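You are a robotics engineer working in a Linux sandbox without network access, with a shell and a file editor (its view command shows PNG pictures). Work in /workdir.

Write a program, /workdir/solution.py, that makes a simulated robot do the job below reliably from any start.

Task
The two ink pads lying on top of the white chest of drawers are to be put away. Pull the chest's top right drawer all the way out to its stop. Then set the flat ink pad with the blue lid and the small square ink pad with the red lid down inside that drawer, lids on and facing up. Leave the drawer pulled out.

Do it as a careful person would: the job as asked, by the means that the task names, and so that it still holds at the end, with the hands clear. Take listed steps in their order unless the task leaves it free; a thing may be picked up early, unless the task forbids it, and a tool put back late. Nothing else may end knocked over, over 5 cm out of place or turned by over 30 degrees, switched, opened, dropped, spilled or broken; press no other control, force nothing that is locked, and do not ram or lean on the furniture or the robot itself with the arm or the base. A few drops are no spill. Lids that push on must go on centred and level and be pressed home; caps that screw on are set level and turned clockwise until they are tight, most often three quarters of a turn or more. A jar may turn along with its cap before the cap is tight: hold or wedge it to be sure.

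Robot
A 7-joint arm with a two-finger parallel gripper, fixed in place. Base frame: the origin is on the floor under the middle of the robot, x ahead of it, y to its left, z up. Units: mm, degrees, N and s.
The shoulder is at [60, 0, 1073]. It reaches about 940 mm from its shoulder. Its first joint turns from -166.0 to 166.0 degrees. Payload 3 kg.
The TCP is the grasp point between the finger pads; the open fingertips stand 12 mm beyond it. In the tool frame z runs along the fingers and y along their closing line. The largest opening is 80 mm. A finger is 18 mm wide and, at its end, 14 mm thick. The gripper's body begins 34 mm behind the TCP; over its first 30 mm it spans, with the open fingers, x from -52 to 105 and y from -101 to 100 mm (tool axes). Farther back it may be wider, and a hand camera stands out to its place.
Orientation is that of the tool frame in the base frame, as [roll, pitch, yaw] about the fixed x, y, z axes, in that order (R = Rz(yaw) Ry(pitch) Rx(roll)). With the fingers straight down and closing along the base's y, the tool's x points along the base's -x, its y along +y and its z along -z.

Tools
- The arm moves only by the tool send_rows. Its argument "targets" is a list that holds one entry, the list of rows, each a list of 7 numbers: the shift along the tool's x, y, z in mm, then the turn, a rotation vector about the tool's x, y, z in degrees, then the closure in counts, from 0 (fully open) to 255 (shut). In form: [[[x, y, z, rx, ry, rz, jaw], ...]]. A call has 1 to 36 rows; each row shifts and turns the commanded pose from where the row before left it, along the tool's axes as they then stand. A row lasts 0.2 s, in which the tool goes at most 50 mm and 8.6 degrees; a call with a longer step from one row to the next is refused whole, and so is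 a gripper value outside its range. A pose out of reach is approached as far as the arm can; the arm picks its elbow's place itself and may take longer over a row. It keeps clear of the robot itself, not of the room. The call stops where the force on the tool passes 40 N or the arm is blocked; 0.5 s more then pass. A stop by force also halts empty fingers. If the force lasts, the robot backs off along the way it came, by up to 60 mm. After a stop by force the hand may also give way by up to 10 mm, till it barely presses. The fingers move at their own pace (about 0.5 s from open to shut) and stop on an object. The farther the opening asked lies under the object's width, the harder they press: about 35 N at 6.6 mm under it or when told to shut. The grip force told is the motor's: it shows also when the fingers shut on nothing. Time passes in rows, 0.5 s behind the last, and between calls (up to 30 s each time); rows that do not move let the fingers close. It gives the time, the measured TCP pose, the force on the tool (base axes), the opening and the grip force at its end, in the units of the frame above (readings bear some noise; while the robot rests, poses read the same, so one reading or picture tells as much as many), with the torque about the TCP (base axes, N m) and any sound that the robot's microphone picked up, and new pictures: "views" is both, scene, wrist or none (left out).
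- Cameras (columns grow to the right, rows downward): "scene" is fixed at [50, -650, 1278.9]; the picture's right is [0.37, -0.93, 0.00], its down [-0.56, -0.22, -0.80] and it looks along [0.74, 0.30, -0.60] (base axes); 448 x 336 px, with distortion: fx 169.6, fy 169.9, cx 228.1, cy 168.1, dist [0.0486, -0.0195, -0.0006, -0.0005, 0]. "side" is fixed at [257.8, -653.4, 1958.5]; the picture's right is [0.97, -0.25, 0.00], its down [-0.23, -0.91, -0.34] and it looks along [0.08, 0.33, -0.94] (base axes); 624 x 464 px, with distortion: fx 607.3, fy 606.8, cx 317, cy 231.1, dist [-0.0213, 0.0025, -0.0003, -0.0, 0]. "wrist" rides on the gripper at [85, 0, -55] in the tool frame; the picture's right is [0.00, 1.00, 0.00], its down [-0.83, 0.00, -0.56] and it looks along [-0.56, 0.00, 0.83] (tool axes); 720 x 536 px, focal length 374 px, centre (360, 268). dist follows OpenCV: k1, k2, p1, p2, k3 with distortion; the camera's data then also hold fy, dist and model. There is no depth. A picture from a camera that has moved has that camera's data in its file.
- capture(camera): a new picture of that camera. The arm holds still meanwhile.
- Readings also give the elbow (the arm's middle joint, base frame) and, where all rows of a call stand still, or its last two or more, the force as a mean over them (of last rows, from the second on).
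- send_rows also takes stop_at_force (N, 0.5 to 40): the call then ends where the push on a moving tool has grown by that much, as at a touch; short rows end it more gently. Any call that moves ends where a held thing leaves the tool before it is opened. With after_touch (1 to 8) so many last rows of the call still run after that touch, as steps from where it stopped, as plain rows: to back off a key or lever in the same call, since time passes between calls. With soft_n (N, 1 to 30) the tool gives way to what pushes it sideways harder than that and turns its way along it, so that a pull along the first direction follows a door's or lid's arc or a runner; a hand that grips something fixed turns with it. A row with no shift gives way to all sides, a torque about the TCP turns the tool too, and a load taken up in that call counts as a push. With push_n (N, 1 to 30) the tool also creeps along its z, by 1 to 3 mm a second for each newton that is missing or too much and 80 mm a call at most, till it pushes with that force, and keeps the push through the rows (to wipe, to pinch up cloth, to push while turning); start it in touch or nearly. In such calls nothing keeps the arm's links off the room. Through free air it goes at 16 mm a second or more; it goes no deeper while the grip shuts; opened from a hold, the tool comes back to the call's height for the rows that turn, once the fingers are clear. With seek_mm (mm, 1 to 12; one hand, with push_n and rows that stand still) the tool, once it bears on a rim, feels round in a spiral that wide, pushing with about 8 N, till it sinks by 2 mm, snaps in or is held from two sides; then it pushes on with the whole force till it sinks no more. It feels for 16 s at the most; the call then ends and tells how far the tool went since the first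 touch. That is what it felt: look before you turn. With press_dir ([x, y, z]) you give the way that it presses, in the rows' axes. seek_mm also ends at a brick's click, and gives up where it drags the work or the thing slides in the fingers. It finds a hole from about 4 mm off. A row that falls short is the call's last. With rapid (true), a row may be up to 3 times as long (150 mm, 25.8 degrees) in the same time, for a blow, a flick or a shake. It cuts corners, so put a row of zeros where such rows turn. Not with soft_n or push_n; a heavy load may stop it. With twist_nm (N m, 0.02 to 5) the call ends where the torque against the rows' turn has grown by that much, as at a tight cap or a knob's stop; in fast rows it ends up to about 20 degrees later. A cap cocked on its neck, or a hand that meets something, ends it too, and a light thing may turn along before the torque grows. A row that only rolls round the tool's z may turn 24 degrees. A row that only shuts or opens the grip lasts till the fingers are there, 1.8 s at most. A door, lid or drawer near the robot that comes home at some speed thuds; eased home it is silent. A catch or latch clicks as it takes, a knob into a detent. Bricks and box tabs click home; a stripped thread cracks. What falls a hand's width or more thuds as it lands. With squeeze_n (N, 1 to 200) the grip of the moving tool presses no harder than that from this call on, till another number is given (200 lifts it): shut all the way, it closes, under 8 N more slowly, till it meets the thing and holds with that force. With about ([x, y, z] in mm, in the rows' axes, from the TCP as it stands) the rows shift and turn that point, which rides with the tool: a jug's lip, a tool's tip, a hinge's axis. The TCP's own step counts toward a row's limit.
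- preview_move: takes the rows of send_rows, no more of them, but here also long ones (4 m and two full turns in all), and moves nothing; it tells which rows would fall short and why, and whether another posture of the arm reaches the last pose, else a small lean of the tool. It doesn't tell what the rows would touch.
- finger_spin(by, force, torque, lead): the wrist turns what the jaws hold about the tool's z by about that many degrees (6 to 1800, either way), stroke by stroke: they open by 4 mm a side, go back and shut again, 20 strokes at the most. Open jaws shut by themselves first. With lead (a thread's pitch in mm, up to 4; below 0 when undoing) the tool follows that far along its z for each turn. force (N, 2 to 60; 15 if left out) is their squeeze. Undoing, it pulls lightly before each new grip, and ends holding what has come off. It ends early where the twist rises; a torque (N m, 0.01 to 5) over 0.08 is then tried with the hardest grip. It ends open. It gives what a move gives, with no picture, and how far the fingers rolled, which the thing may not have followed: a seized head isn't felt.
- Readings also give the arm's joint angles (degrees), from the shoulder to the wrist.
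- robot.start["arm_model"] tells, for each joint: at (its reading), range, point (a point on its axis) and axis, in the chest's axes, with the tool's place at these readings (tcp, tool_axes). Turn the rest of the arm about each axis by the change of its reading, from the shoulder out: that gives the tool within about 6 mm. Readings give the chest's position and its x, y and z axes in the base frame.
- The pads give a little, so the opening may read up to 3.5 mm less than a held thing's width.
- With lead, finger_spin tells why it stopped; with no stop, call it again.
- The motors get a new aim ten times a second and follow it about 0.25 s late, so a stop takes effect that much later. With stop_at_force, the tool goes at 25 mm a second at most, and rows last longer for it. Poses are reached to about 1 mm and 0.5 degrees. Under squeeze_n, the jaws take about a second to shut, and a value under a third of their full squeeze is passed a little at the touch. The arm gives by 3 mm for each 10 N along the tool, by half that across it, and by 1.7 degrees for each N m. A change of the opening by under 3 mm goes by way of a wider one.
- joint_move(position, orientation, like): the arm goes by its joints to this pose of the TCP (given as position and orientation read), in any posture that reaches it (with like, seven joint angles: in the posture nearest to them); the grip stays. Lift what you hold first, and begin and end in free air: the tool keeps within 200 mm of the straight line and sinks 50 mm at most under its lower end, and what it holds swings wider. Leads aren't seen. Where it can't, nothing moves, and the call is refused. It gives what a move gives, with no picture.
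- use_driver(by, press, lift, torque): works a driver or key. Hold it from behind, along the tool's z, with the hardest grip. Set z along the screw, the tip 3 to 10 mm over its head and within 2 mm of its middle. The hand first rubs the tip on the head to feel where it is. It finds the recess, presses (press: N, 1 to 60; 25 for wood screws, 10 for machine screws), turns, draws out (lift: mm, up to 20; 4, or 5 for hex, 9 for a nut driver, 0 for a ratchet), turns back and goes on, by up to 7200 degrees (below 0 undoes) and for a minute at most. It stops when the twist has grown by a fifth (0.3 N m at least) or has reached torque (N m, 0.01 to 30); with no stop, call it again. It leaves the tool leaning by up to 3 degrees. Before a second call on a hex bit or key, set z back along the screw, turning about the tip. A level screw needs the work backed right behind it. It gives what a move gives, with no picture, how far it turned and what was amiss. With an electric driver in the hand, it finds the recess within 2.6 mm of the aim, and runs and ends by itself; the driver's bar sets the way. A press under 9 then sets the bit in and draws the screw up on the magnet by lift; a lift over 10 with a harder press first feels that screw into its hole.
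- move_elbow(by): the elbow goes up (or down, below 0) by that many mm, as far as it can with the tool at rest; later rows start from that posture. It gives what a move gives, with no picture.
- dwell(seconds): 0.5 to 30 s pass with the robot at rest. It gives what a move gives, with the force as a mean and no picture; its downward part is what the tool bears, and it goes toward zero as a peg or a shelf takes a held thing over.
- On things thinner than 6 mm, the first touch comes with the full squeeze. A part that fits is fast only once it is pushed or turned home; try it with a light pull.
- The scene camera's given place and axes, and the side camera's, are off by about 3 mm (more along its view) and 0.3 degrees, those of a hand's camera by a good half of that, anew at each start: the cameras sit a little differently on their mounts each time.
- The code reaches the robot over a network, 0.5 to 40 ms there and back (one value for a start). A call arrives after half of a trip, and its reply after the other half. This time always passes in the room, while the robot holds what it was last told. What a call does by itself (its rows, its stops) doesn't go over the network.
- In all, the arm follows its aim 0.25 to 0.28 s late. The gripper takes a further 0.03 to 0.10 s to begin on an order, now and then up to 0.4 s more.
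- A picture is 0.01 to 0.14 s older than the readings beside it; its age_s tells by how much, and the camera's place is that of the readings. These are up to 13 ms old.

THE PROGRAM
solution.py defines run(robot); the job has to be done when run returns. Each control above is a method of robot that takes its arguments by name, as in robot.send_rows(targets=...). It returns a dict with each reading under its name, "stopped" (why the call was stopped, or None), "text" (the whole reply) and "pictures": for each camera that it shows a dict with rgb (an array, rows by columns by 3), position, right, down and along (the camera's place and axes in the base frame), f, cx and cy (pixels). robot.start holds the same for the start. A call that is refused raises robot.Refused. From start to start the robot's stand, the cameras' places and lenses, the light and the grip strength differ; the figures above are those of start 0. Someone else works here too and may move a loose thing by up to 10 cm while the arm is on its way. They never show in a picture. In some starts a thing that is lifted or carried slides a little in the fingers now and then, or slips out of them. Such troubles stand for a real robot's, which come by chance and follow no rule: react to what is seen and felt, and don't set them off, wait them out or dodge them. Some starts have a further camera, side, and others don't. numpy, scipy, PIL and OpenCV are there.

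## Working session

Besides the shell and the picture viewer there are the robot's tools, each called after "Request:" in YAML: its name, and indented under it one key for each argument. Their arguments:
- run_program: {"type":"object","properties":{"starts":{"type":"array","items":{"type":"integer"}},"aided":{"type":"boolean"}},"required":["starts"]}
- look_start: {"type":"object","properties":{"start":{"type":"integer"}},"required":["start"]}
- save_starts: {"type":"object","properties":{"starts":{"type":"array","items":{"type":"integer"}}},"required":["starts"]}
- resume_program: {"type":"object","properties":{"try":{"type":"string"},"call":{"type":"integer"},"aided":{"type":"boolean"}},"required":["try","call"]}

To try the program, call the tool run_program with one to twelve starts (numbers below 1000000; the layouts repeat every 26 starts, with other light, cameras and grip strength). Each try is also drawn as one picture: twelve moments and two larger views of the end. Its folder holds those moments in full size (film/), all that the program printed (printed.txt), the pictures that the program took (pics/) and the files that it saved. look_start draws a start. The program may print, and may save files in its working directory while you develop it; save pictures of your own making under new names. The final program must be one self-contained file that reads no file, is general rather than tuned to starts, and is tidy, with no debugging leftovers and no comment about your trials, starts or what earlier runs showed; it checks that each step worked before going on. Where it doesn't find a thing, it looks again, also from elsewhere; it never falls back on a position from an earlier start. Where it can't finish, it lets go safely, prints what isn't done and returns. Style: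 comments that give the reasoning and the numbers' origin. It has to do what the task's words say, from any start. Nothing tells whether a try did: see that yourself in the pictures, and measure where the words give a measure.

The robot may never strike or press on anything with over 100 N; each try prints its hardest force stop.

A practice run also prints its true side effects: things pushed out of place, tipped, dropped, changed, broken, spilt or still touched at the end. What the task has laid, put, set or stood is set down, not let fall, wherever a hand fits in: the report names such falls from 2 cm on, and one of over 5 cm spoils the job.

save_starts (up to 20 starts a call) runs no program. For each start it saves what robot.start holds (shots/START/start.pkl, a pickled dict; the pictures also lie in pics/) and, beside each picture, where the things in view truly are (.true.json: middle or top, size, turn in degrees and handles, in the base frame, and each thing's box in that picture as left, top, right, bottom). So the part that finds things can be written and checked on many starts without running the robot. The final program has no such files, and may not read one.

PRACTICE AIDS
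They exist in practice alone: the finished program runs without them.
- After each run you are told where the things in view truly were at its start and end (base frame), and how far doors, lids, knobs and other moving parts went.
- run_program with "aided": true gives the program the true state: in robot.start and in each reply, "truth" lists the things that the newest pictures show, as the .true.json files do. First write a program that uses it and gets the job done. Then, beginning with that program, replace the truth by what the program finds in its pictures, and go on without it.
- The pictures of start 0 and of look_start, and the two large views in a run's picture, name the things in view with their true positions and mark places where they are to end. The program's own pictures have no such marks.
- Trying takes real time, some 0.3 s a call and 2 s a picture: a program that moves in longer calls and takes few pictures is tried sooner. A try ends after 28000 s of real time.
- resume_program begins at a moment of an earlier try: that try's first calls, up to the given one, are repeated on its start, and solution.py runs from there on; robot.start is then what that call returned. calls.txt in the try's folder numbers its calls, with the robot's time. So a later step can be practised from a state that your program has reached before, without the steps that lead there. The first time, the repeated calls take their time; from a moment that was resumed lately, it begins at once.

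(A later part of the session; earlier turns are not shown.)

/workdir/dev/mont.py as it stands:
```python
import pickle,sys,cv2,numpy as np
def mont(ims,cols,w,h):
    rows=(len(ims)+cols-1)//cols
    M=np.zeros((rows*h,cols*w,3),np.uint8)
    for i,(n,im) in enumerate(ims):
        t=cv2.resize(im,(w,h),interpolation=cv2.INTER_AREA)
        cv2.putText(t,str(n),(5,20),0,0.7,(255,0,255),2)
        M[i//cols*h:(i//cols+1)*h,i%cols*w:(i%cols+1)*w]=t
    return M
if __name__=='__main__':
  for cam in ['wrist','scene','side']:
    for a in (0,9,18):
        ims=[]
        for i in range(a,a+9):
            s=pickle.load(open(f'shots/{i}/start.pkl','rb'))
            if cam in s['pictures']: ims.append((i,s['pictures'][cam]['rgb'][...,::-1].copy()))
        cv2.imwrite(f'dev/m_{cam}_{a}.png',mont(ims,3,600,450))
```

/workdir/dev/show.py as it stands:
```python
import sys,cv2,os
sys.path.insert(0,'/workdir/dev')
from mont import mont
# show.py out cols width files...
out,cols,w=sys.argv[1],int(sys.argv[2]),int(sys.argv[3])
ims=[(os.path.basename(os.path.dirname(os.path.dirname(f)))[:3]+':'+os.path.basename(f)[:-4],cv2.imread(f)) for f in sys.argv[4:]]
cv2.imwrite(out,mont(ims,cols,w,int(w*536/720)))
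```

Request:
run_program:
  starts: [6018,6123,6236,6337,6429,6551,6650,6755,6844,6945,7060,7155]

```text
start 6018: the program ran to its end; ended at 210 s after 122 calls; force stops 0; side effects: none; picture: runs/057_start6018/film.png
truly, at the start (base frame, mm): top right craft chest drawer middle [490.0, -680.0, 735.0], slid to 0.0 (shut 0.0, open 343.0); blue ink pad middle [681.0, -341.0, 867.0], turned -135.0 degrees; red ink cube middle [488.0, -530.0, 867.0], turned -135.0 degrees; red ink cube lid middle [488.0, -530.0, 874.0], turned -135.0 degrees
truly, at the end (base frame, mm): top right craft chest drawer middle [248.0, -437.0, 735.0], slid to 342.9 (shut 0.0, open 343.0); blue ink pad middle [261.0, -350.0, 707.0], turned -45.0 degrees; top right craft chest drawer inside top [288.0, -477.0, 699.0], turned -135.0 degrees; red ink cube middle [207.0, -434.0, 707.0], turned -135.0 degrees; red ink cube lid middle [207.0, -434.0, 713.0], turned -135.0 degrees; blue ink pad lid middle [261.0, -350.0, 713.0], turned -45.0 degrees; orange ink pad lid middle [235.0, -509.0, 713.0], turned -138.0 degrees; pink ink pad lid middle [321.0, -423.0, 713.0], turned -132.0 degrees; kitchen scale tare button middle [352.0, -690.0, 879.0], slid to -0.0 (shut 0.0, open 2.0); orange ink pad middle [235.0, -509.0, 707.0], turned -138.0 degrees; pink ink pad middle [321.0, -423.0, 707.0], turned -132.0 degrees; purple ink pad lid middle [305.0, -580.0, 713.0], turned -132.0 degrees; brown ink pad lid middle [392.0, -494.0, 713.0], turned -135.0 degrees; purple ink pad middle [305.0, -580.0, 707.0], turned -132.0 degrees; brown ink pad middle [392.0, -494.0, 707.0], turned -135.0 degrees; kitchen scale middle [453.0, -707.0, 869.0], turned -132.0 degrees
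truly, parts that move: top right craft chest drawer slides from 0 (shut) to 343 (open) mm: 0 at the start, 0 to 343 on the way, 342.9 at the end; kitchen scale tare button slides from 0 (shut) to 2 (open) mm: -0 at the start, -0 to -0 on the way, -0 at the end; second right craft chest drawer slides from 0 (shut) to 343 (open) mm: 0 at the start, 0 to 0 on the way, 0 at the end; stamp press lid turns from 0 (shut) to 178 (open) degrees: -0 at the start, -0 to -0 on the way, -0 at the end; top left craft chest drawer slides from 0 (shut) to 343 (open) mm: 0 at the start, 0 to 0 on the way, 0 at the end; third right craft chest drawer slides from 0 (shut) to 343 (open) mm: 0 at the start, 0 to 0 on the way, 0 at the end; spray bottle trigger turns from 0 (shut) to 20 (open) degrees: -0 at the start, -0 to -0 on the way, -0 at the end; second left craft chest drawer slides from 0 (shut) to 343 (open) mm: 0 at the start, 0 to 0 on the way, 0 at the end
Both ink pads lie in the drawer, and the drawer is out at its stop.

start 6123: the program ran to its end; ended at 239 s after 139 calls; force stops 0; side effects: none; picture: runs/057_start6123/film.png
truly, at the start (base frame, mm): top right craft chest drawer middle [715.0, 596.0, 735.0], slid to 0.0 (shut 0.0, open 343.0); blue ink pad middle [376.0, 787.0, 867.0], turned -45.0 degrees
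truly, at the end (base frame, mm): top right craft chest drawer middle [472.0, 354.0, 735.0], slid to 342.9 (shut 0.0, open 343.0); blue ink pad middle [384.0, 368.0, 707.0], turned 45.0 degrees; top right craft chest drawer inside top [513.0, 394.0, 699.0], turned -45.0 degrees; red ink cube middle [455.0, 299.0, 707.0], turned -45.0 degrees; red ink cube lid middle [455.0, 299.0, 713.0], turned -45.0 degrees; blue ink pad lid middle [384.0, 368.0, 713.0], turned 45.0 degrees; pink ink pad lid middle [458.0, 427.0, 713.0], turned -42.0 degrees; orange ink pad lid middle [544.0, 341.0, 713.0], turned -48.0 degrees; kitchen scale tare button middle [726.0, 458.0, 879.0], slid to -0.0 (shut 0.0, open 2.0); pink ink pad middle [458.0, 427.0, 707.0], turned -42.0 degrees; orange ink pad middle [544.0, 341.0, 707.0], turned -48.0 degrees; brown ink pad lid middle [529.0, 498.0, 713.0], turned -45.0 degrees; purple ink pad lid middle [615.0, 412.0, 713.0], turned -42.0 degrees; brown ink pad middle [529.0, 498.0, 707.0], turned -45.0 degrees; purple ink pad middle [615.0, 412.0, 707.0], turned -42.0 degrees; kitchen scale middle [742.0, 559.0, 869.0], turned -42.0 degrees
truly, parts that move: top right craft chest drawer slides from 0 (shut) to 343 (open) mm: 0 at the start, 0 to 343 on the way, 342.9 at the end; kitchen scale tare button slides from 0 (shut) to 2 (open) mm: -0 at the start, -0 to -0 on the way, -0 at the end; second right craft chest drawer slides from 0 (shut) to 343 (open) mm: 0 at the start, 0 to 0 on the way, 0 at the end; stamp press lid turns from 0 (shut) to 178 (open) degrees: -0 at the start, -0 to -0 on the way, -0 at the end; top left craft chest drawer slides from 0 (shut) to 343 (open) mm: 0 at the start, 0 to 0 on the way, 0 at the end; third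 right craft chest drawer slides from 0 (shut) to 343 (open) mm: 0 at the start, 0 to 0 on the way, 0 at the end; second left craft chest drawer slides from 0 (shut) to 343 (open) mm: 0 at the start, 0 to 0 on the way, 0 at the end
Both ink pads lie in the drawer, and the drawer is out at its stop.

start 6236: the program ran to its end; ended at 215 s after 121 calls; force stops 0; side effects: none; picture: runs/057_start6236/film.png
truly, at the start (base frame, mm): top right craft chest drawer middle [827.0, -84.0, 735.0], slid to 0.0 (shut 0.0, open 343.0); blue ink pad middle [722.0, 290.0, 867.0], turned -90.0 degrees; red ink cube middle [720.0, 20.0, 867.0], turned -90.0 degrees
truly, at the end (base frame, mm): top right craft chest drawer middle [484.0, -84.0, 735.0], slid to 342.9 (shut 0.0, open 343.0); blue ink pad middle [431.0, -11.0, 707.0], turned 0.0 degrees; top right craft chest drawer inside top [541.0, -84.0, 699.0], turned -90.0 degrees; red ink cube middle [443.0, -108.0, 707.0], turned -90.0 degrees; red ink cube lid middle [443.0, -108.0, 713.0], turned -90.0 degrees; blue ink pad lid middle [431.0, -11.0, 713.0], turned 0.0 degrees; pink ink pad lid middle [526.0, -22.0, 713.0], turned -87.0 degrees; orange ink pad lid middle [526.0, -144.0, 713.0], turned -93.0 degrees; kitchen scale tare button middle [737.0, -189.0, 879.0], slid to -0.0 (shut 0.0, open 2.0); pink ink pad middle [526.0, -22.0, 707.0], turned -87.0 degrees; orange ink pad middle [526.0, -144.0, 707.0], turned -93.0 degrees; brown ink pad lid middle [626.0, -22.0, 713.0], turned -90.0 degrees; purple ink pad lid middle [626.0, -144.0, 713.0], turned -87.0 degrees; brown ink pad middle [626.0, -22.0, 707.0], turned -90.0 degrees; purple ink pad middle [626.0, -144.0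, 707.0], turned -87.0 degrees; kitchen scale middle [820.0, -130.0, 869.0], turned -87.0 degrees
truly, parts that move: top right craft chest drawer slides from 0 (shut) to 343 (open) mm: 0 at the start, 0 to 343 on the way, 342.9 at the end; kitchen scale tare button slides from 0 (shut) to 2 (open) mm: -0 at the start, -0 to -0 on the way, -0 at the end; second right craft chest drawer slides from 0 (shut) to 343 (open) mm: 0 at the start, 0 to 0 on the way, 0 at the end; stamp press lid turns from 0 (shut) to 178 (open) degrees: -0 at the start, -0 to -0 on the way, -0 at the end; top left craft chest drawer slides from 0 (shut) to 343 (open) mm: 0 at the start, 0 to 0 on the way, 0 at the end; third right craft chest drawer slides from 0 (shut) to 343 (open) mm: 0 at the start, 0 to 0 on the way, 0 at the end; second left craft chest drawer slides from 0 (shut) to 343 (open) mm: 0 at the start, 0 to 0 on the way, 0 at the end
Both ink pads lie in the drawer, and the drawer is out at its stop.

start 6337: the program ran to its end; ended at 285 s after 166 calls; force stops 0; side effects: none; picture: runs/057_start6337/film.png
truly, at the start (base frame, mm): top right craft chest drawer middle [680.0, 561.0, 735.0], slid to 0.0 (shut 0.0, open 343.0); blue ink pad middle [341.0, 752.0, 867.0], turned -45.0 degrees; red ink cube middle [530.0, 559.0, 867.0], turned -45.0 degrees; red ink cube lid middle [530.0, 559.0, 874.0], turned -45.0 degrees; blue ink pad lid middle [341.0, 752.0, 874.0], turned -45.0 degrees; bundle of envelopes middle [516.0, 700.0, 867.0], turned -41.0 degrees; kitchen scale tare button middle [690.0, 423.0, 879.0], slid to -0.0 (shut 0.0, open 2.0); kitchen scale middle [707.0, 523.0, 869.0], turned -42.0 degrees
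truly, at the end (base frame, mm): top right craft chest drawer middle [437.0, 318.0, 735.0], slid to 342.9 (shut 0.0, open 343.0); blue ink pad middle [347.0, 332.0, 707.0], turned 45.0 degrees; top right craft chest drawer inside top [477.0, 359.0, 699.0], turned -45.0 degrees; red ink cube middle [428.0, 278.0, 707.0], turned -45.0 degrees; red ink cube lid middle [428.0, 278.0, 713.0], turned -45.0 degrees; blue ink pad lid middle [347.0, 332.0, 713.0], turned 45.0 degrees; pink ink pad lid middle [423.0, 392.0, 713.0], turned -42.0 degrees; orange ink pad lid middle [509.0, 306.0, 713.0], turned -48.0 degrees; kitchen scale tare button middle [690.0, 423.0, 879.0], slid to -0.0 (shut 0.0, open 2.0); pink ink pad middle [423.0, 392.0, 707.0], turned -42.0 degrees; orange ink pad middle [509.0, 306.0, 707.0], turned -48.0 degrees; brown ink pad lid middle [494.0, 462.0, 713.0], turned -45.0 degrees; purple ink pad lid middle [580.0, 376.0, 713.0], turned -42.0 degrees; brown ink pad middle [494.0, 462.0, 707.0], turned -45.0 degrees; purple ink pad middle [580.0, 376.0, 707.0], turned -42.0 degrees; kitchen scale middle [707.0, 523.0, 869.0], turned -42.0 degrees
truly, parts that move: top right craft chest drawer slides from 0 (shut) to 343 (open) mm: 0 at the start, 0 to 343 on the way, 342.9 at the end; kitchen scale tare button slides from 0 (shut) to 2 (open) mm: -0 at the start, -0 to -0 on the way, -0 at the end; second right craft chest drawer slides from 0 (shut) to 343 (open) mm: 0 at the start, 0 to 0 on the way, 0 at the end; stamp press lid turns from 0 (shut) to 178 (open) degrees: -0 at the start, -0 to -0 on the way, -0 at the end; top left craft chest drawer slides from 0 (shut) to 343 (open) mm: 0 at the start, 0 to 0 on the way, 0 at the end; third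 right craft chest drawer slides from 0 (shut) to 343 (open) mm: 0 at the start, 0 to 0 on the way, 0 at the end; second left craft chest drawer slides from 0 (shut) to 343 (open) mm: 0 at the start, 0 to 0 on the way, 0 at the end
Trying again: a move was stopped: stopped in row 7: the held thing left the tool; the commanded pose is now the measured one.
Trying again: a move was stopped: stopped in row 2: the held thing left the tool; the commanded pose is now the measured one.
Both ink pads lie in the drawer, and the drawer is out at its stop.

start 6429: the program ran to its end; ended at 232 s after 136 calls; force stops 0; side effects: none; picture: runs/057_start6429/film.png
truly, at the start (base frame, mm): top right craft chest drawer middle [609.0, 632.0, 735.0], slid to 0.0 (shut 0.0, open 343.0); blue ink pad middle [270.0, 822.0, 867.0], turned -45.0 degrees; red ink cube middle [460.0, 629.0, 867.0], turned -45.0 degrees
truly, at the end (base frame, mm): top right craft chest drawer middle [366.0, 389.0, 735.0], slid to 343.0 (shut 0.0, open 343.0); blue ink pad middle [274.0, 400.0, 707.0], turned 45.0 degrees; top right craft chest drawer inside top [407.0, 429.0, 699.0], turned -45.0 degrees; red ink cube middle [359.0, 348.0, 707.0], turned -45.0 degrees; red ink cube lid middle [359.0, 348.0, 713.0], turned -45.0 degrees; blue ink pad lid middle [274.0, 400.0, 713.0], turned 45.0 degrees; pink ink pad lid middle [352.0, 462.0, 713.0], turned -42.0 degrees; orange ink pad lid middle [438.0, 376.0, 713.0], turned -48.0 degrees; kitchen scale tare button middle [620.0, 493.0, 879.0], slid to -0.0 (shut 0.0, open 2.0); pink ink pad middle [352.0, 462.0, 707.0], turned -42.0 degrees; orange ink pad middle [438.0, 376.0, 707.0], turned -48.0 degrees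; brown ink pad lid middle [423.0, 533.0, 713.0], turned -45.0 degrees; purple ink pad lid middle [509.0, 447.0, 713.0], turned -42.0 degrees; brown ink pad middle [423.0, 533.0, 707.0], turned -45.0 degrees; purple ink pad middle [509.0, 447.0, 707.0], turned -42.0 degrees; kitchen scale middle [636.0, 594.0, 869.0], turned -42.0 degrees
truly, parts that move: top right craft chest drawer slides from 0 (shut) to 343 (open) mm: 0 at the start, 0 to 343 on the way, 343 at the end; kitchen scale tare button slides from 0 (shut) to 2 (open) mm: -0 at the start, -0 to -0 on the way, -0 at the end; second right craft chest drawer slides from 0 (shut) to 343 (open) mm: 0 at the start, 0 to 0 on the way, 0 at the end; top left craft chest drawer slides from 0 (shut) to 343 (open) mm: 0 at the start, 0 to 0 on the way, 0 at the end; third right craft chest drawer slides from 0 (shut) to 343 (open) mm: 0 at the start, 0 to 0 on the way, 0 at the end; stamp press lid turns from 0 (shut) to 178 (open) degrees: -0 at the start, -0 to -0 on the way, -0 at the end; second left craft chest drawer slides from 0 (shut) to 343 (open) mm: 0 at the start, 0 to 0 on the way, 0 at the end
Both ink pads lie in the drawer, and the drawer is out at its stop.

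start 6551: the program ran to its end; ended at 236 s after 132 calls; force stops 0; side effects: none; picture: runs/057_start6551/film.png
truly, at the start (base frame, mm): top right craft chest drawer middle [750.0, 561.0, 735.0], slid to 0.0 (shut 0.0, open 343.0); blue ink pad middle [411.0, 752.0, 867.0], turned -45.0 degrees
truly, at the end (base frame, mm): top right craft chest drawer middle [508.0, 319.0, 735.0], slid to 342.9 (shut 0.0, open 343.0); blue ink pad middle [419.0, 333.0, 707.0], turned 45.0 degrees; top right craft chest drawer inside top [548.0, 359.0, 699.0], turned -45.0 degrees; red ink cube lid middle [498.0, 280.0, 713.0], turned -45.0 degrees; blue ink pad lid middle [419.0, 333.0, 713.0], turned 45.0 degrees; orange ink pad lid middle [580.0, 306.0, 713.0], turned -48.0 degrees; pink ink pad lid middle [493.0, 392.0, 713.0], turned -42.0 degrees; kitchen scale tare button middle [761.0, 423.0, 879.0], slid to -0.0 (shut 0.0, open 2.0); orange ink pad middle [580.0, 306.0, 707.0], turned -48.0 degrees; pink ink pad middle [493.0, 392.0, 707.0], turned -42.0 degrees; purple ink pad lid middle [650.0, 376.0, 713.0], turned -42.0 degrees; brown ink pad lid middle [564.0, 463.0, 713.0], turned -45.0 degrees; purple ink pad middle [650.0, 376.0, 707.0], turned -42.0 degrees; brown ink pad middle [564.0, 463.0, 707.0], turned -45.0 degrees; kitchen scale middle [778.0, 524.0, 869.0], turned -42.0 degrees
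truly, parts that move: top right craft chest drawer slides from 0 (shut) to 343 (open) mm: 0 at the start, 0 to 343 on the way, 342.9 at the end; kitchen scale tare button slides from 0 (shut) to 2 (open) mm: -0 at the start, -0 to -0 on the way, -0 at the end; second right craft chest drawer slides from 0 (shut) to 343 (open) mm: 0 at the start, 0 to 0 on the way, 0 at the end; stamp press lid turns from 0 (shut) to 178 (open) degrees: -0 at the start, -0 to -0 on the way, -0 at the end; top left craft chest drawer slides from 0 (shut) to 343 (open) mm: 0 at the start, 0 to 0 on the way, 0 at the end; third right craft chest drawer slides from 0 (shut) to 343 (open) mm: 0 at the start, 0 to 0 on the way, 0 at the end; second left craft chest drawer slides from 0 (shut) to 343 (open) mm: 0 at the start, 0 to 0 on the way, 0 at the end
Both ink pads lie in the drawer, and the drawer is out at its stop.

start 6650: the program ran to its end; ended at 219 s after 121 calls; force stops 0; side effects: none; picture: runs/057_start6650/film.png
truly, at the start (base frame, mm): top right craft chest drawer middle [490.0, -680.0, 735.0], slid to 0.0 (shut 0.0, open 343.0); blue ink pad middle [681.0, -341.0, 867.0], turned -135.0 degrees; red ink cube middle [488.0, -530.0, 867.0], turned -135.0 degrees; blue ink pad lid middle [681.0, -341.0, 874.0], turned -135.0 degrees; red ink cube lid middle [488.0, -530.0, 874.0], turned -135.0 degrees; bundle of envelopes middle [629.0, -516.0, 867.0], turned -131.0 degrees
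truly, at the end (base frame, mm): top right craft chest drawer middle [248.0, -437.0, 735.0], slid to 343.0 (shut 0.0, open 343.0); blue ink pad middle [261.0, -349.0, 707.0], turned -45.0 degrees; top right craft chest drawer inside top [288.0, -477.0, 699.0], turned -135.0 degrees; red ink cube middle [208.0, -430.0, 707.0], turned -135.0 degrees; red ink cube lid middle [208.0, -430.0, 713.0], turned -135.0 degrees; blue ink pad lid middle [261.0, -349.0, 713.0], turned -45.0 degrees; orange ink pad lid middle [235.0, -509.0, 713.0], turned -138.0 degrees; pink ink pad lid middle [321.0, -423.0, 713.0], turned -132.0 degrees; kitchen scale tare button middle [352.0, -690.0, 879.0], slid to -0.0 (shut 0.0, open 2.0); orange ink pad middle [235.0, -509.0, 707.0], turned -138.0 degrees; pink ink pad middle [321.0, -423.0, 707.0], turned -132.0 degrees; purple ink pad lid middle [306.0, -580.0, 713.0], turned -132.0 degrees; brown ink pad lid middle [392.0, -493.0, 713.0], turned -135.0 degrees; purple ink pad middle [306.0, -580.0, 707.0], turned -132.0 degrees; brown ink pad middle [392.0, -493.0, 707.0], turned -135.0 degrees; kitchen scale middle [453.0, -707.0, 869.0], turned -132.0 degrees
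truly, parts that move: top right craft chest drawer slides from 0 (shut) to 343 (open) mm: 0 at the start, 0 to 343 on the way, 343 at the end; kitchen scale tare button slides from 0 (shut) to 2 (open) mm: -0 at the start, -0 to -0 on the way, -0 at the end; second right craft chest drawer slides from 0 (shut) to 343 (open) mm: 0 at the start, 0 to 0 on the way, 0 at the end; stamp press lid turns from 0 (shut) to 178 (open) degrees: -0 at the start, -0 to -0 on the way, -0 at the end; top left craft chest drawer slides from 0 (shut) to 343 (open) mm: 0 at the start, 0 to 0 on the way, 0 at the end; third right craft chest drawer slides from 0 (shut) to 343 (open) mm: 0 at the start, 0 to 0 on the way, 0 at the end; spray bottle trigger turns from 0 (shut) to 20 (open) degrees: -0 at the start, -0 to -0 on the way, -0 at the end; second left craft chest drawer slides from 0 (shut) to 343 (open) mm: 0 at the start, 0 to 0 on the way, 0 at the end
Both ink pads lie in the drawer, and the drawer is out at its stop.

start 6755: the program ran to its end; ended at 245 s after 139 calls; force stops 0; side effects: none; picture: runs/057_start6755/film.png
truly, at the start (base frame, mm): top right craft chest drawer middle [715.0, 596.0, 735.0], slid to 0.0 (shut 0.0, open 343.0); blue ink pad middle [376.0, 787.0, 867.0], turned -45.0 degrees
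truly, at the end (base frame, mm): top right craft chest drawer middle [472.0, 354.0, 735.0], slid to 342.9 (shut 0.0, open 343.0); blue ink pad middle [385.0, 366.0, 707.0], turned 45.0 degrees; top right craft chest drawer inside top [513.0, 394.0, 699.0], turned -45.0 degrees; red ink cube middle [451.0, 300.0, 707.0], turned -45.0 degrees; red ink cube lid middle [451.0, 300.0, 713.0], turned -45.0 degrees; blue ink pad lid middle [385.0, 366.0, 713.0], turned 45.0 degrees; pink ink pad lid middle [458.0, 427.0, 713.0], turned -42.0 degrees; orange ink pad lid middle [544.0, 341.0, 713.0], turned -48.0 degrees; kitchen scale tare button middle [726.0, 458.0, 879.0], slid to -0.0 (shut 0.0, open 2.0); pink ink pad middle [458.0, 427.0, 707.0], turned -42.0 degrees; orange ink pad middle [544.0, 341.0, 707.0], turned -48.0 degrees; brown ink pad lid middle [529.0, 498.0, 713.0], turned -45.0 degrees; purple ink pad lid middle [615.0, 412.0, 713.0], turned -42.0 degrees; brown ink pad middle [529.0, 498.0, 707.0], turned -45.0 degrees; purple ink pad middle [615.0, 412.0, 707.0], turned -42.0 degrees; kitchen scale middle [742.0, 559.0, 869.0], turned -42.0 degrees
truly, parts that move: top right craft chest drawer slides from 0 (shut) to 343 (open) mm: 0 at the start, 0 to 343 on the way, 342.9 at the end; kitchen scale tare button slides from 0 (shut) to 2 (open) mm: -0 at the start, -0 to -0 on the way, -0 at the end; second right craft chest drawer slides from 0 (shut) to 343 (open) mm: 0 at the start, 0 to 0 on the way, 0 at the end; stamp press lid turns from 0 (shut) to 178 (open) degrees: -0 at the start, -0 to -0 on the way, -0 at the end; top left craft chest drawer slides from 0 (shut) to 343 (open) mm: 0 at the start, 0 to 0 on the way, 0 at the end; third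 right craft chest drawer slides from 0 (shut) to 343 (open) mm: 0 at the start, 0 to 0 on the way, 0 at the end; second left craft chest drawer slides from 0 (shut) to 343 (open) mm: 0 at the start, 0 to 0 on the way, 0 at the end
Both ink pads lie in the drawer, and the drawer is out at its stop.

start 6844: the program ran to its end; ended at 240 s after 136 calls; force stops 0; side effects: none; picture: runs/057_start6844/film.png
truly, at the start (base frame, mm): top right craft chest drawer middle [827.0, -84.0, 735.0], slid to 0.0 (shut 0.0, open 343.0); blue ink pad middle [723.0, 290.0, 867.0], turned -90.0 degrees; red ink cube middle [720.0, 20.0, 867.0], turned -90.0 degrees
truly, at the end (base frame, mm): top right craft chest drawer middle [484.0, -84.0, 735.0], slid to 342.9 (shut 0.0, open 343.0); blue ink pad middle [431.0, -15.0, 707.0], turned 0.0 degrees; top right craft chest drawer inside top [541.0, -84.0, 699.0], turned -90.0 degrees; red ink cube lid middle [455.0, -110.0, 713.0], turned -90.0 degrees; blue ink pad lid middle [431.0, -15.0, 713.0], turned 0.0 degrees; orange ink pad lid middle [526.0, -144.0, 713.0], turned -93.0 degrees; pink ink pad lid middle [526.0, -22.0, 713.0], turned -87.0 degrees; kitchen scale tare button middle [737.0, -190.0, 879.0], slid to -0.0 (shut 0.0, open 2.0); orange ink pad middle [526.0, -144.0, 707.0], turned -93.0 degrees; pink ink pad middle [526.0, -22.0, 707.0], turned -87.0 degrees; purple ink pad lid middle [626.0, -144.0, 713.0], turned -87.0 degrees; brown ink pad lid middle [626.0, -22.0, 713.0], turned -90.0 degrees; purple ink pad middle [626.0, -144.0, 707.0], turned -87.0 degrees; brown ink pad middle [626.0, -22.0, 707.0], turned -90.0 degrees; kitchen scale middle [820.0, -130.0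, 869.0], turned -87.0 degrees; bundle of envelopes middle [810.0, 130.0, 867.0], turned -86.0 degrees
truly, parts that move: top right craft chest drawer slides from 0 (shut) to 343 (open) mm: 0 at the start, 0 to 343 on the way, 342.9 at the end; kitchen scale tare button slides from 0 (shut) to 2 (open) mm: -0 at the start, -0 to -0 on the way, -0 at the end; second right craft chest drawer slides from 0 (shut) to 343 (open) mm: 0 at the start, 0 to 0 on the way, 0 at the end; stamp press lid turns from 0 (shut) to 178 (open) degrees: -0 at the start, -0 to -0 on the way, -0 at the end; top left craft chest drawer slides from 0 (shut) to 343 (open) mm: 0 at the start, 0 to 0 on the way, 0 at the end; third right craft chest drawer slides from 0 (shut) to 343 (open) mm: 0 at the start, 0 to 0 on the way, 0 at the end; second left craft chest drawer slides from 0 (shut) to 343 (open) mm: 0 at the start, 0 to 0 on the way, 0 at the end
Trying again: a move was stopped: stopped in row 10: the held thing left the tool; the commanded pose is now the measured one.
Both ink pads lie in the drawer, and the drawer is out at its stop.

start 6945: the program ran to its end; ended at 220 s after 128 calls; force stops 0; side effects: none; picture: runs/057_start6945/film.png
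truly, at the start (base frame, mm): top right craft chest drawer middle [680.0, 561.0, 735.0], slid to 0.0 (shut 0.0, open 343.0); blue ink pad middle [341.0, 752.0, 867.0], turned -45.0 degrees; red ink cube middle [530.0, 559.0, 867.0], turned -45.0 degrees; red ink cube lid middle [530.0, 559.0, 874.0], turned -45.0 degrees; kitchen scale tare button middle [690.0, 423.0, 879.0], slid to -0.0 (shut 0.0, open 2.0)
truly, at the end (base frame, mm): top right craft chest drawer middle [437.0, 318.0, 735.0], slid to 342.9 (shut 0.0, open 343.0); blue ink pad middle [346.0, 332.0, 707.0], turned 45.0 degrees; top right craft chest drawer inside top [477.0, 359.0, 699.0], turned -45.0 degrees; red ink cube lid middle [428.0, 278.0, 713.0], turned -45.0 degrees; blue ink pad lid middle [346.0, 332.0, 713.0], turned 45.0 degrees; pink ink pad lid middle [423.0, 392.0, 713.0], turned -42.0 degrees; orange ink pad lid middle [509.0, 305.0, 713.0], turned -48.0 degrees; kitchen scale tare button middle [690.0, 423.0, 879.0], slid to -0.0 (shut 0.0, open 2.0); pink ink pad middle [423.0, 392.0, 707.0], turned -42.0 degrees; orange ink pad middle [509.0, 305.0, 707.0], turned -48.0 degrees; brown ink pad lid middle [494.0, 462.0, 713.0], turned -45.0 degrees; purple ink pad lid middle [580.0, 376.0, 713.0], turned -42.0 degrees; brown ink pad middle [494.0, 462.0, 707.0], turned -45.0 degrees; purple ink pad middle [580.0, 376.0, 707.0], turned -42.0 degrees; kitchen scale middle [707.0, 523.0, 869.0], turned -42.0 degrees; bundle of envelopes middle [516.0, 700.0, 867.0], turned -41.0 degrees
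truly, parts that move: top right craft chest drawer slides from 0 (shut) to 343 (open) mm: 0 at the start, 0 to 343 on the way, 342.9 at the end; kitchen scale tare button slides from 0 (shut) to 2 (open) mm: -0 at the start, -0 to -0 on the way, -0 at the end; second right craft chest drawer slides from 0 (shut) to 343 (open) mm: 0 at the start, 0 to 0 on the way, 0 at the end; stamp press lid turns from 0 (shut) to 178 (open) degrees: -0 at the start, -0 to -0 on the way, -0 at the end; top left craft chest drawer slides from 0 (shut) to 343 (open) mm: 0 at the start, 0 to 0 on the way, 0 at the end; third right craft chest drawer slides from 0 (shut) to 343 (open) mm: 0 at the start, 0 to 0 on the way, 0 at the end; second left craft chest drawer slides from 0 (shut) to 343 (open) mm: 0 at the start, 0 to 0 on the way, 0 at the end
Both ink pads lie in the drawer, and the drawer is out at its stop.

start 7060: the program ran to its end; ended at 227 s after 132 calls; force stops 0; side effects: none; picture: runs/057_start7060/film.png
truly, at the start (base frame, mm): top right craft chest drawer middle [750.0, 561.0, 735.0], slid to 0.0 (shut 0.0, open 343.0); blue ink pad middle [412.0, 752.0, 867.0], turned -45.0 degrees; red ink cube middle [601.0, 559.0, 867.0], turned -45.0 degrees; red ink cube lid middle [601.0, 559.0, 874.0], turned -45.0 degrees; blue ink pad lid middle [412.0, 752.0, 874.0], turned -45.0 degrees; bundle of envelopes middle [587.0, 700.0, 867.0], turned -41.0 degrees
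truly, at the end (base frame, mm): top right craft chest drawer middle [508.0, 318.0, 735.0], slid to 343.0 (shut 0.0, open 343.0); blue ink pad middle [419.0, 331.0, 707.0], turned 45.0 degrees; top right craft chest drawer inside top [548.0, 359.0, 699.0], turned -45.0 degrees; red ink cube lid middle [490.0, 264.0, 713.0], turned -45.0 degrees; blue ink pad lid middle [419.0, 331.0, 713.0], turned 45.0 degrees; orange ink pad lid middle [580.0, 305.0, 713.0], turned -48.0 degrees; pink ink pad lid middle [494.0, 392.0, 713.0], turned -42.0 degrees; kitchen scale tare button middle [761.0, 423.0, 879.0], slid to -0.0 (shut 0.0, open 2.0); orange ink pad middle [580.0, 305.0, 707.0], turned -48.0 degrees; pink ink pad middle [494.0, 392.0, 707.0], turned -42.0 degrees; purple ink pad lid middle [650.0, 376.0, 713.0], turned -42.0 degrees; brown ink pad lid middle [564.0, 462.0, 713.0], turned -45.0 degrees; purple ink pad middle [650.0, 376.0, 707.0], turned -42.0 degrees; brown ink pad middle [564.0, 462.0, 707.0], turned -45.0 degrees; kitchen scale middle [778.0, 523.0, 869.0], turned -42.0 degrees; bundle of envelopes middle [587.0, 700.0, 867.0], turned -41.0 degrees
truly, parts that move: top right craft chest drawer slides from 0 (shut) to 343 (open) mm: 0 at the start, 0 to 343 on the way, 343 at the end; kitchen scale tare button slides from 0 (shut) to 2 (open) mm: -0 at the start, -0 to -0 on the way, -0 at the end; second right craft chest drawer slides from 0 (shut) to 343 (open) mm: 0 at the start, 0 to 0 on the way, 0 at the end; stamp press lid turns from 0 (shut) to 178 (open) degrees: -0 at the start, -0 to -0 on the way, -0 at the end; top left craft chest drawer slides from 0 (shut) to 343 (open) mm: 0 at the start, 0 to 0 on the way, 0 at the end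; third right craft chest drawer slides from 0 (shut) to 343 (open) mm: 0 at the start, 0 to 0 on the way, 0 at the end; second left craft chest drawer slides from 0 (shut) to 343 (open) mm: 0 at the start, 0 to 0 on the way, 0 at the end
Both ink pads lie in the drawer, and the drawer is out at its stop.

start 7155: the program ran to its end; ended at 232 s after 134 calls; force stops 0; side effects: none; picture: runs/057_start7155/film.png
truly, at the start (base frame, mm): top right craft chest drawer middle [715.0, 596.0, 735.0], slid to 0.0 (shut 0.0, open 343.0); blue ink pad middle [376.0, 787.0, 867.0], turned -45.0 degrees; red ink cube middle [566.0, 594.0, 867.0], turned -45.0 degrees; blue ink pad lid middle [376.0, 787.0, 874.0], turned -45.0 degrees
truly, at the end (base frame, mm): top right craft chest drawer middle [472.0, 354.0, 735.0], slid to 342.9 (shut 0.0, open 343.0); blue ink pad middle [383.0, 370.0, 707.0], turned 45.0 degrees; top right craft chest drawer inside top [513.0, 394.0, 699.0], turned -45.0 degrees; red ink cube lid middle [465.0, 314.0, 713.0], turned -45.0 degrees; blue ink pad lid middle [383.0, 370.0, 713.0], turned 45.0 degrees; orange ink pad lid middle [544.0, 341.0, 713.0], turned -48.0 degrees; pink ink pad lid middle [458.0, 427.0, 713.0], turned -42.0 degrees; kitchen scale tare button middle [726.0, 458.0, 879.0], slid to -0.0 (shut 0.0, open 2.0); orange ink pad middle [544.0, 341.0, 707.0], turned -48.0 degrees; pink ink pad middle [458.0, 427.0, 707.0], turned -42.0 degrees; purple ink pad lid middle [615.0, 411.0, 713.0], turned -42.0 degrees; brown ink pad lid middle [529.0, 498.0, 713.0], turned -45.0 degrees; purple ink pad middle [615.0, 411.0, 707.0], turned -42.0 degrees; brown ink pad middle [529.0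, 498.0, 707.0], turned -45.0 degrees; kitchen scale middle [742.0, 559.0, 869.0], turned -42.0 degrees
truly, parts that move: top right craft chest drawer slides from 0 (shut) to 343 (open) mm: 0 at the start, 0 to 343 on the way, 342.9 at the end; kitchen scale tare button slides from 0 (shut) to 2 (open) mm: -0 at the start, -0 to -0 on the way, -0 at the end; second right craft chest drawer slides from 0 (shut) to 343 (open) mm: 0 at the start, 0 to 0 on the way, 0 at the end; stamp press lid turns from 0 (shut) to 178 (open) degrees: -0 at the start, -0 to -0 on the way, -0 at the end; top left craft chest drawer slides from 0 (shut) to 343 (open) mm: 0 at the start, 0 to 0 on the way, 0 at the end; third right craft chest drawer slides from 0 (shut) to 343 (open) mm: 0 at the start, 0 to 0 on the way, 0 at the end; second left craft chest drawer slides from 0 (shut) to 343 (open) mm: 0 at the start, 0 to 0 on the way, 0 at the end
Both ink pads lie in the drawer, and the drawer is out at its stop.
```

```bash
cd /workdir && wc -l solution.py && cmp solution.py dev/final_057.py && echo same && ls runs | grep 057 && ls runs/057_start6337 && cat runs/057_start6337/printed.txt && cat runs/057_start6844/printed.txt
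```

```text
1251 solution.py
same
057_start6018
057_start6123
057_start6236
057_start6337
057_start6429
057_start6551
057_start6650
057_start6755
057_start6844
057_start6945
057_start7060
057_start7155
calls.txt
film
film.png
pics
printed.txt
solution.py
Trying again: a move was stopped: stopped in row 7: the held thing left the tool; the commanded pose is now the measured one.
Trying again: a move was stopped: stopped in row 2: the held thing left the tool; the commanded pose is now the measured one.
Both ink pads lie in the drawer, and the drawer is out at its stop.
Trying again: a move was stopped: stopped in row 10: the held thing left the tool; the commanded pose is now the measured one.
Both ink pads lie in the drawer, and the drawer is out at its stop.
```

View /workdir/runs/057_start6337/film.png

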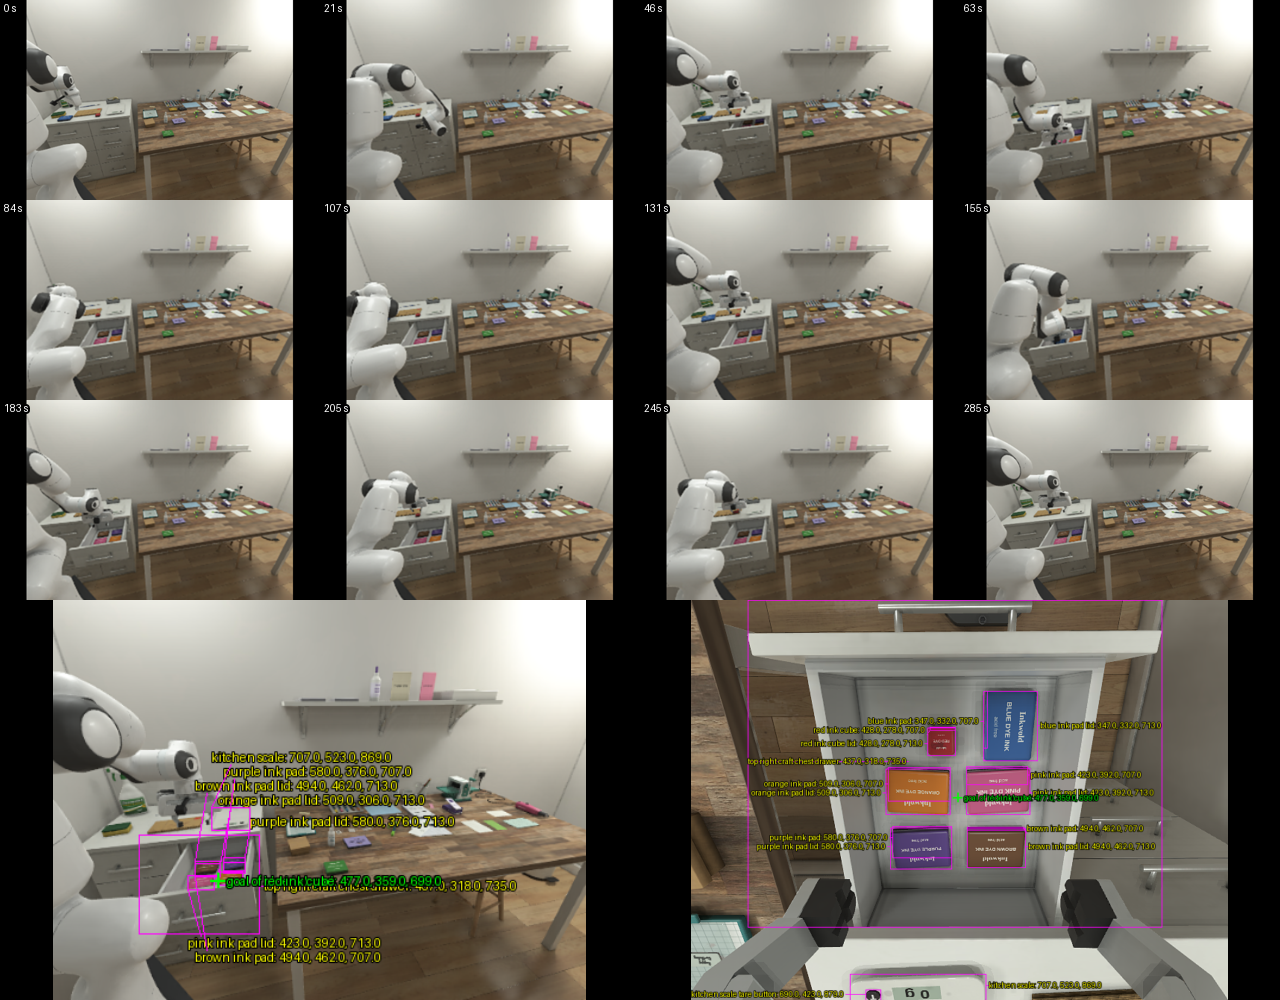

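```bash
cd /workdir && fs=""; for d in runs/057_start*; do f=$(ls $d/pics/*wrist*.png | sort | tail -1); fs="$fs $f"; done; echo $fs; python3 dev/show.py dev/v.png 4 400 $fs; for d in runs/057_start*; do echo "$d: $(tail -1 $d/printed.txt)"; cmp $d/solution.py solution.py; done; grep -n -i -E "truth|open\(|pickle|imwrite|debug|start [0-9]|trial|earlier run" solution.py; python3 -m pyflakes solution.py 2>&1 | head
```

```text
runs/057_start6018/pics/147_wrist.png runs/057_start6123/pics/168_wrist.png runs/057_start6236/pics/147_wrist.png runs/057_start6337/pics/196_wrist.png runs/057_start6429/pics/164_wrist.png runs/057_start6551/pics/161_wrist.png runs/057_start6650/pics/147_wrist.png runs/057_start6755/pics/169_wrist.png runs/057_start6844/pics/163_wrist.png runs/057_start6945/pics/155_wrist.png runs/057_start7060/pics/159_wrist.png runs/057_start7155/pics/161_wrist.png
runs/057_start6018: Both ink pads lie in the drawer, and the drawer is out at its stop.
runs/057_start6123: Both ink pads lie in the drawer, and the drawer is out at its stop.
runs/057_start6236: Both ink pads lie in the drawer, and the drawer is out at its stop.
runs/057_start6337: Both ink pads lie in the drawer, and the drawer is out at its stop.
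runs/057_start6429: Both ink pads lie in the drawer, and the drawer is out at its stop.
runs/057_start6551: Both ink pads lie in the drawer, and the drawer is out at its stop.
runs/057_start6650: Both ink pads lie in the drawer, and the drawer is out at its stop.
runs/057_start6755: Both ink pads lie in the drawer, and the drawer is out at its stop.
runs/057_start6844: Both ink pads lie in the drawer, and the drawer is out at its stop.
runs/057_start6945: Both ink pads lie in the drawer, and the drawer is out at its stop.
runs/057_start7060: Both ink pads lie in the drawer, and the drawer is out at its stop.
runs/057_start7155: Both ink pads lie in the drawer, and the drawer is out at its stop.
python3.13: No module named pyflakes
```

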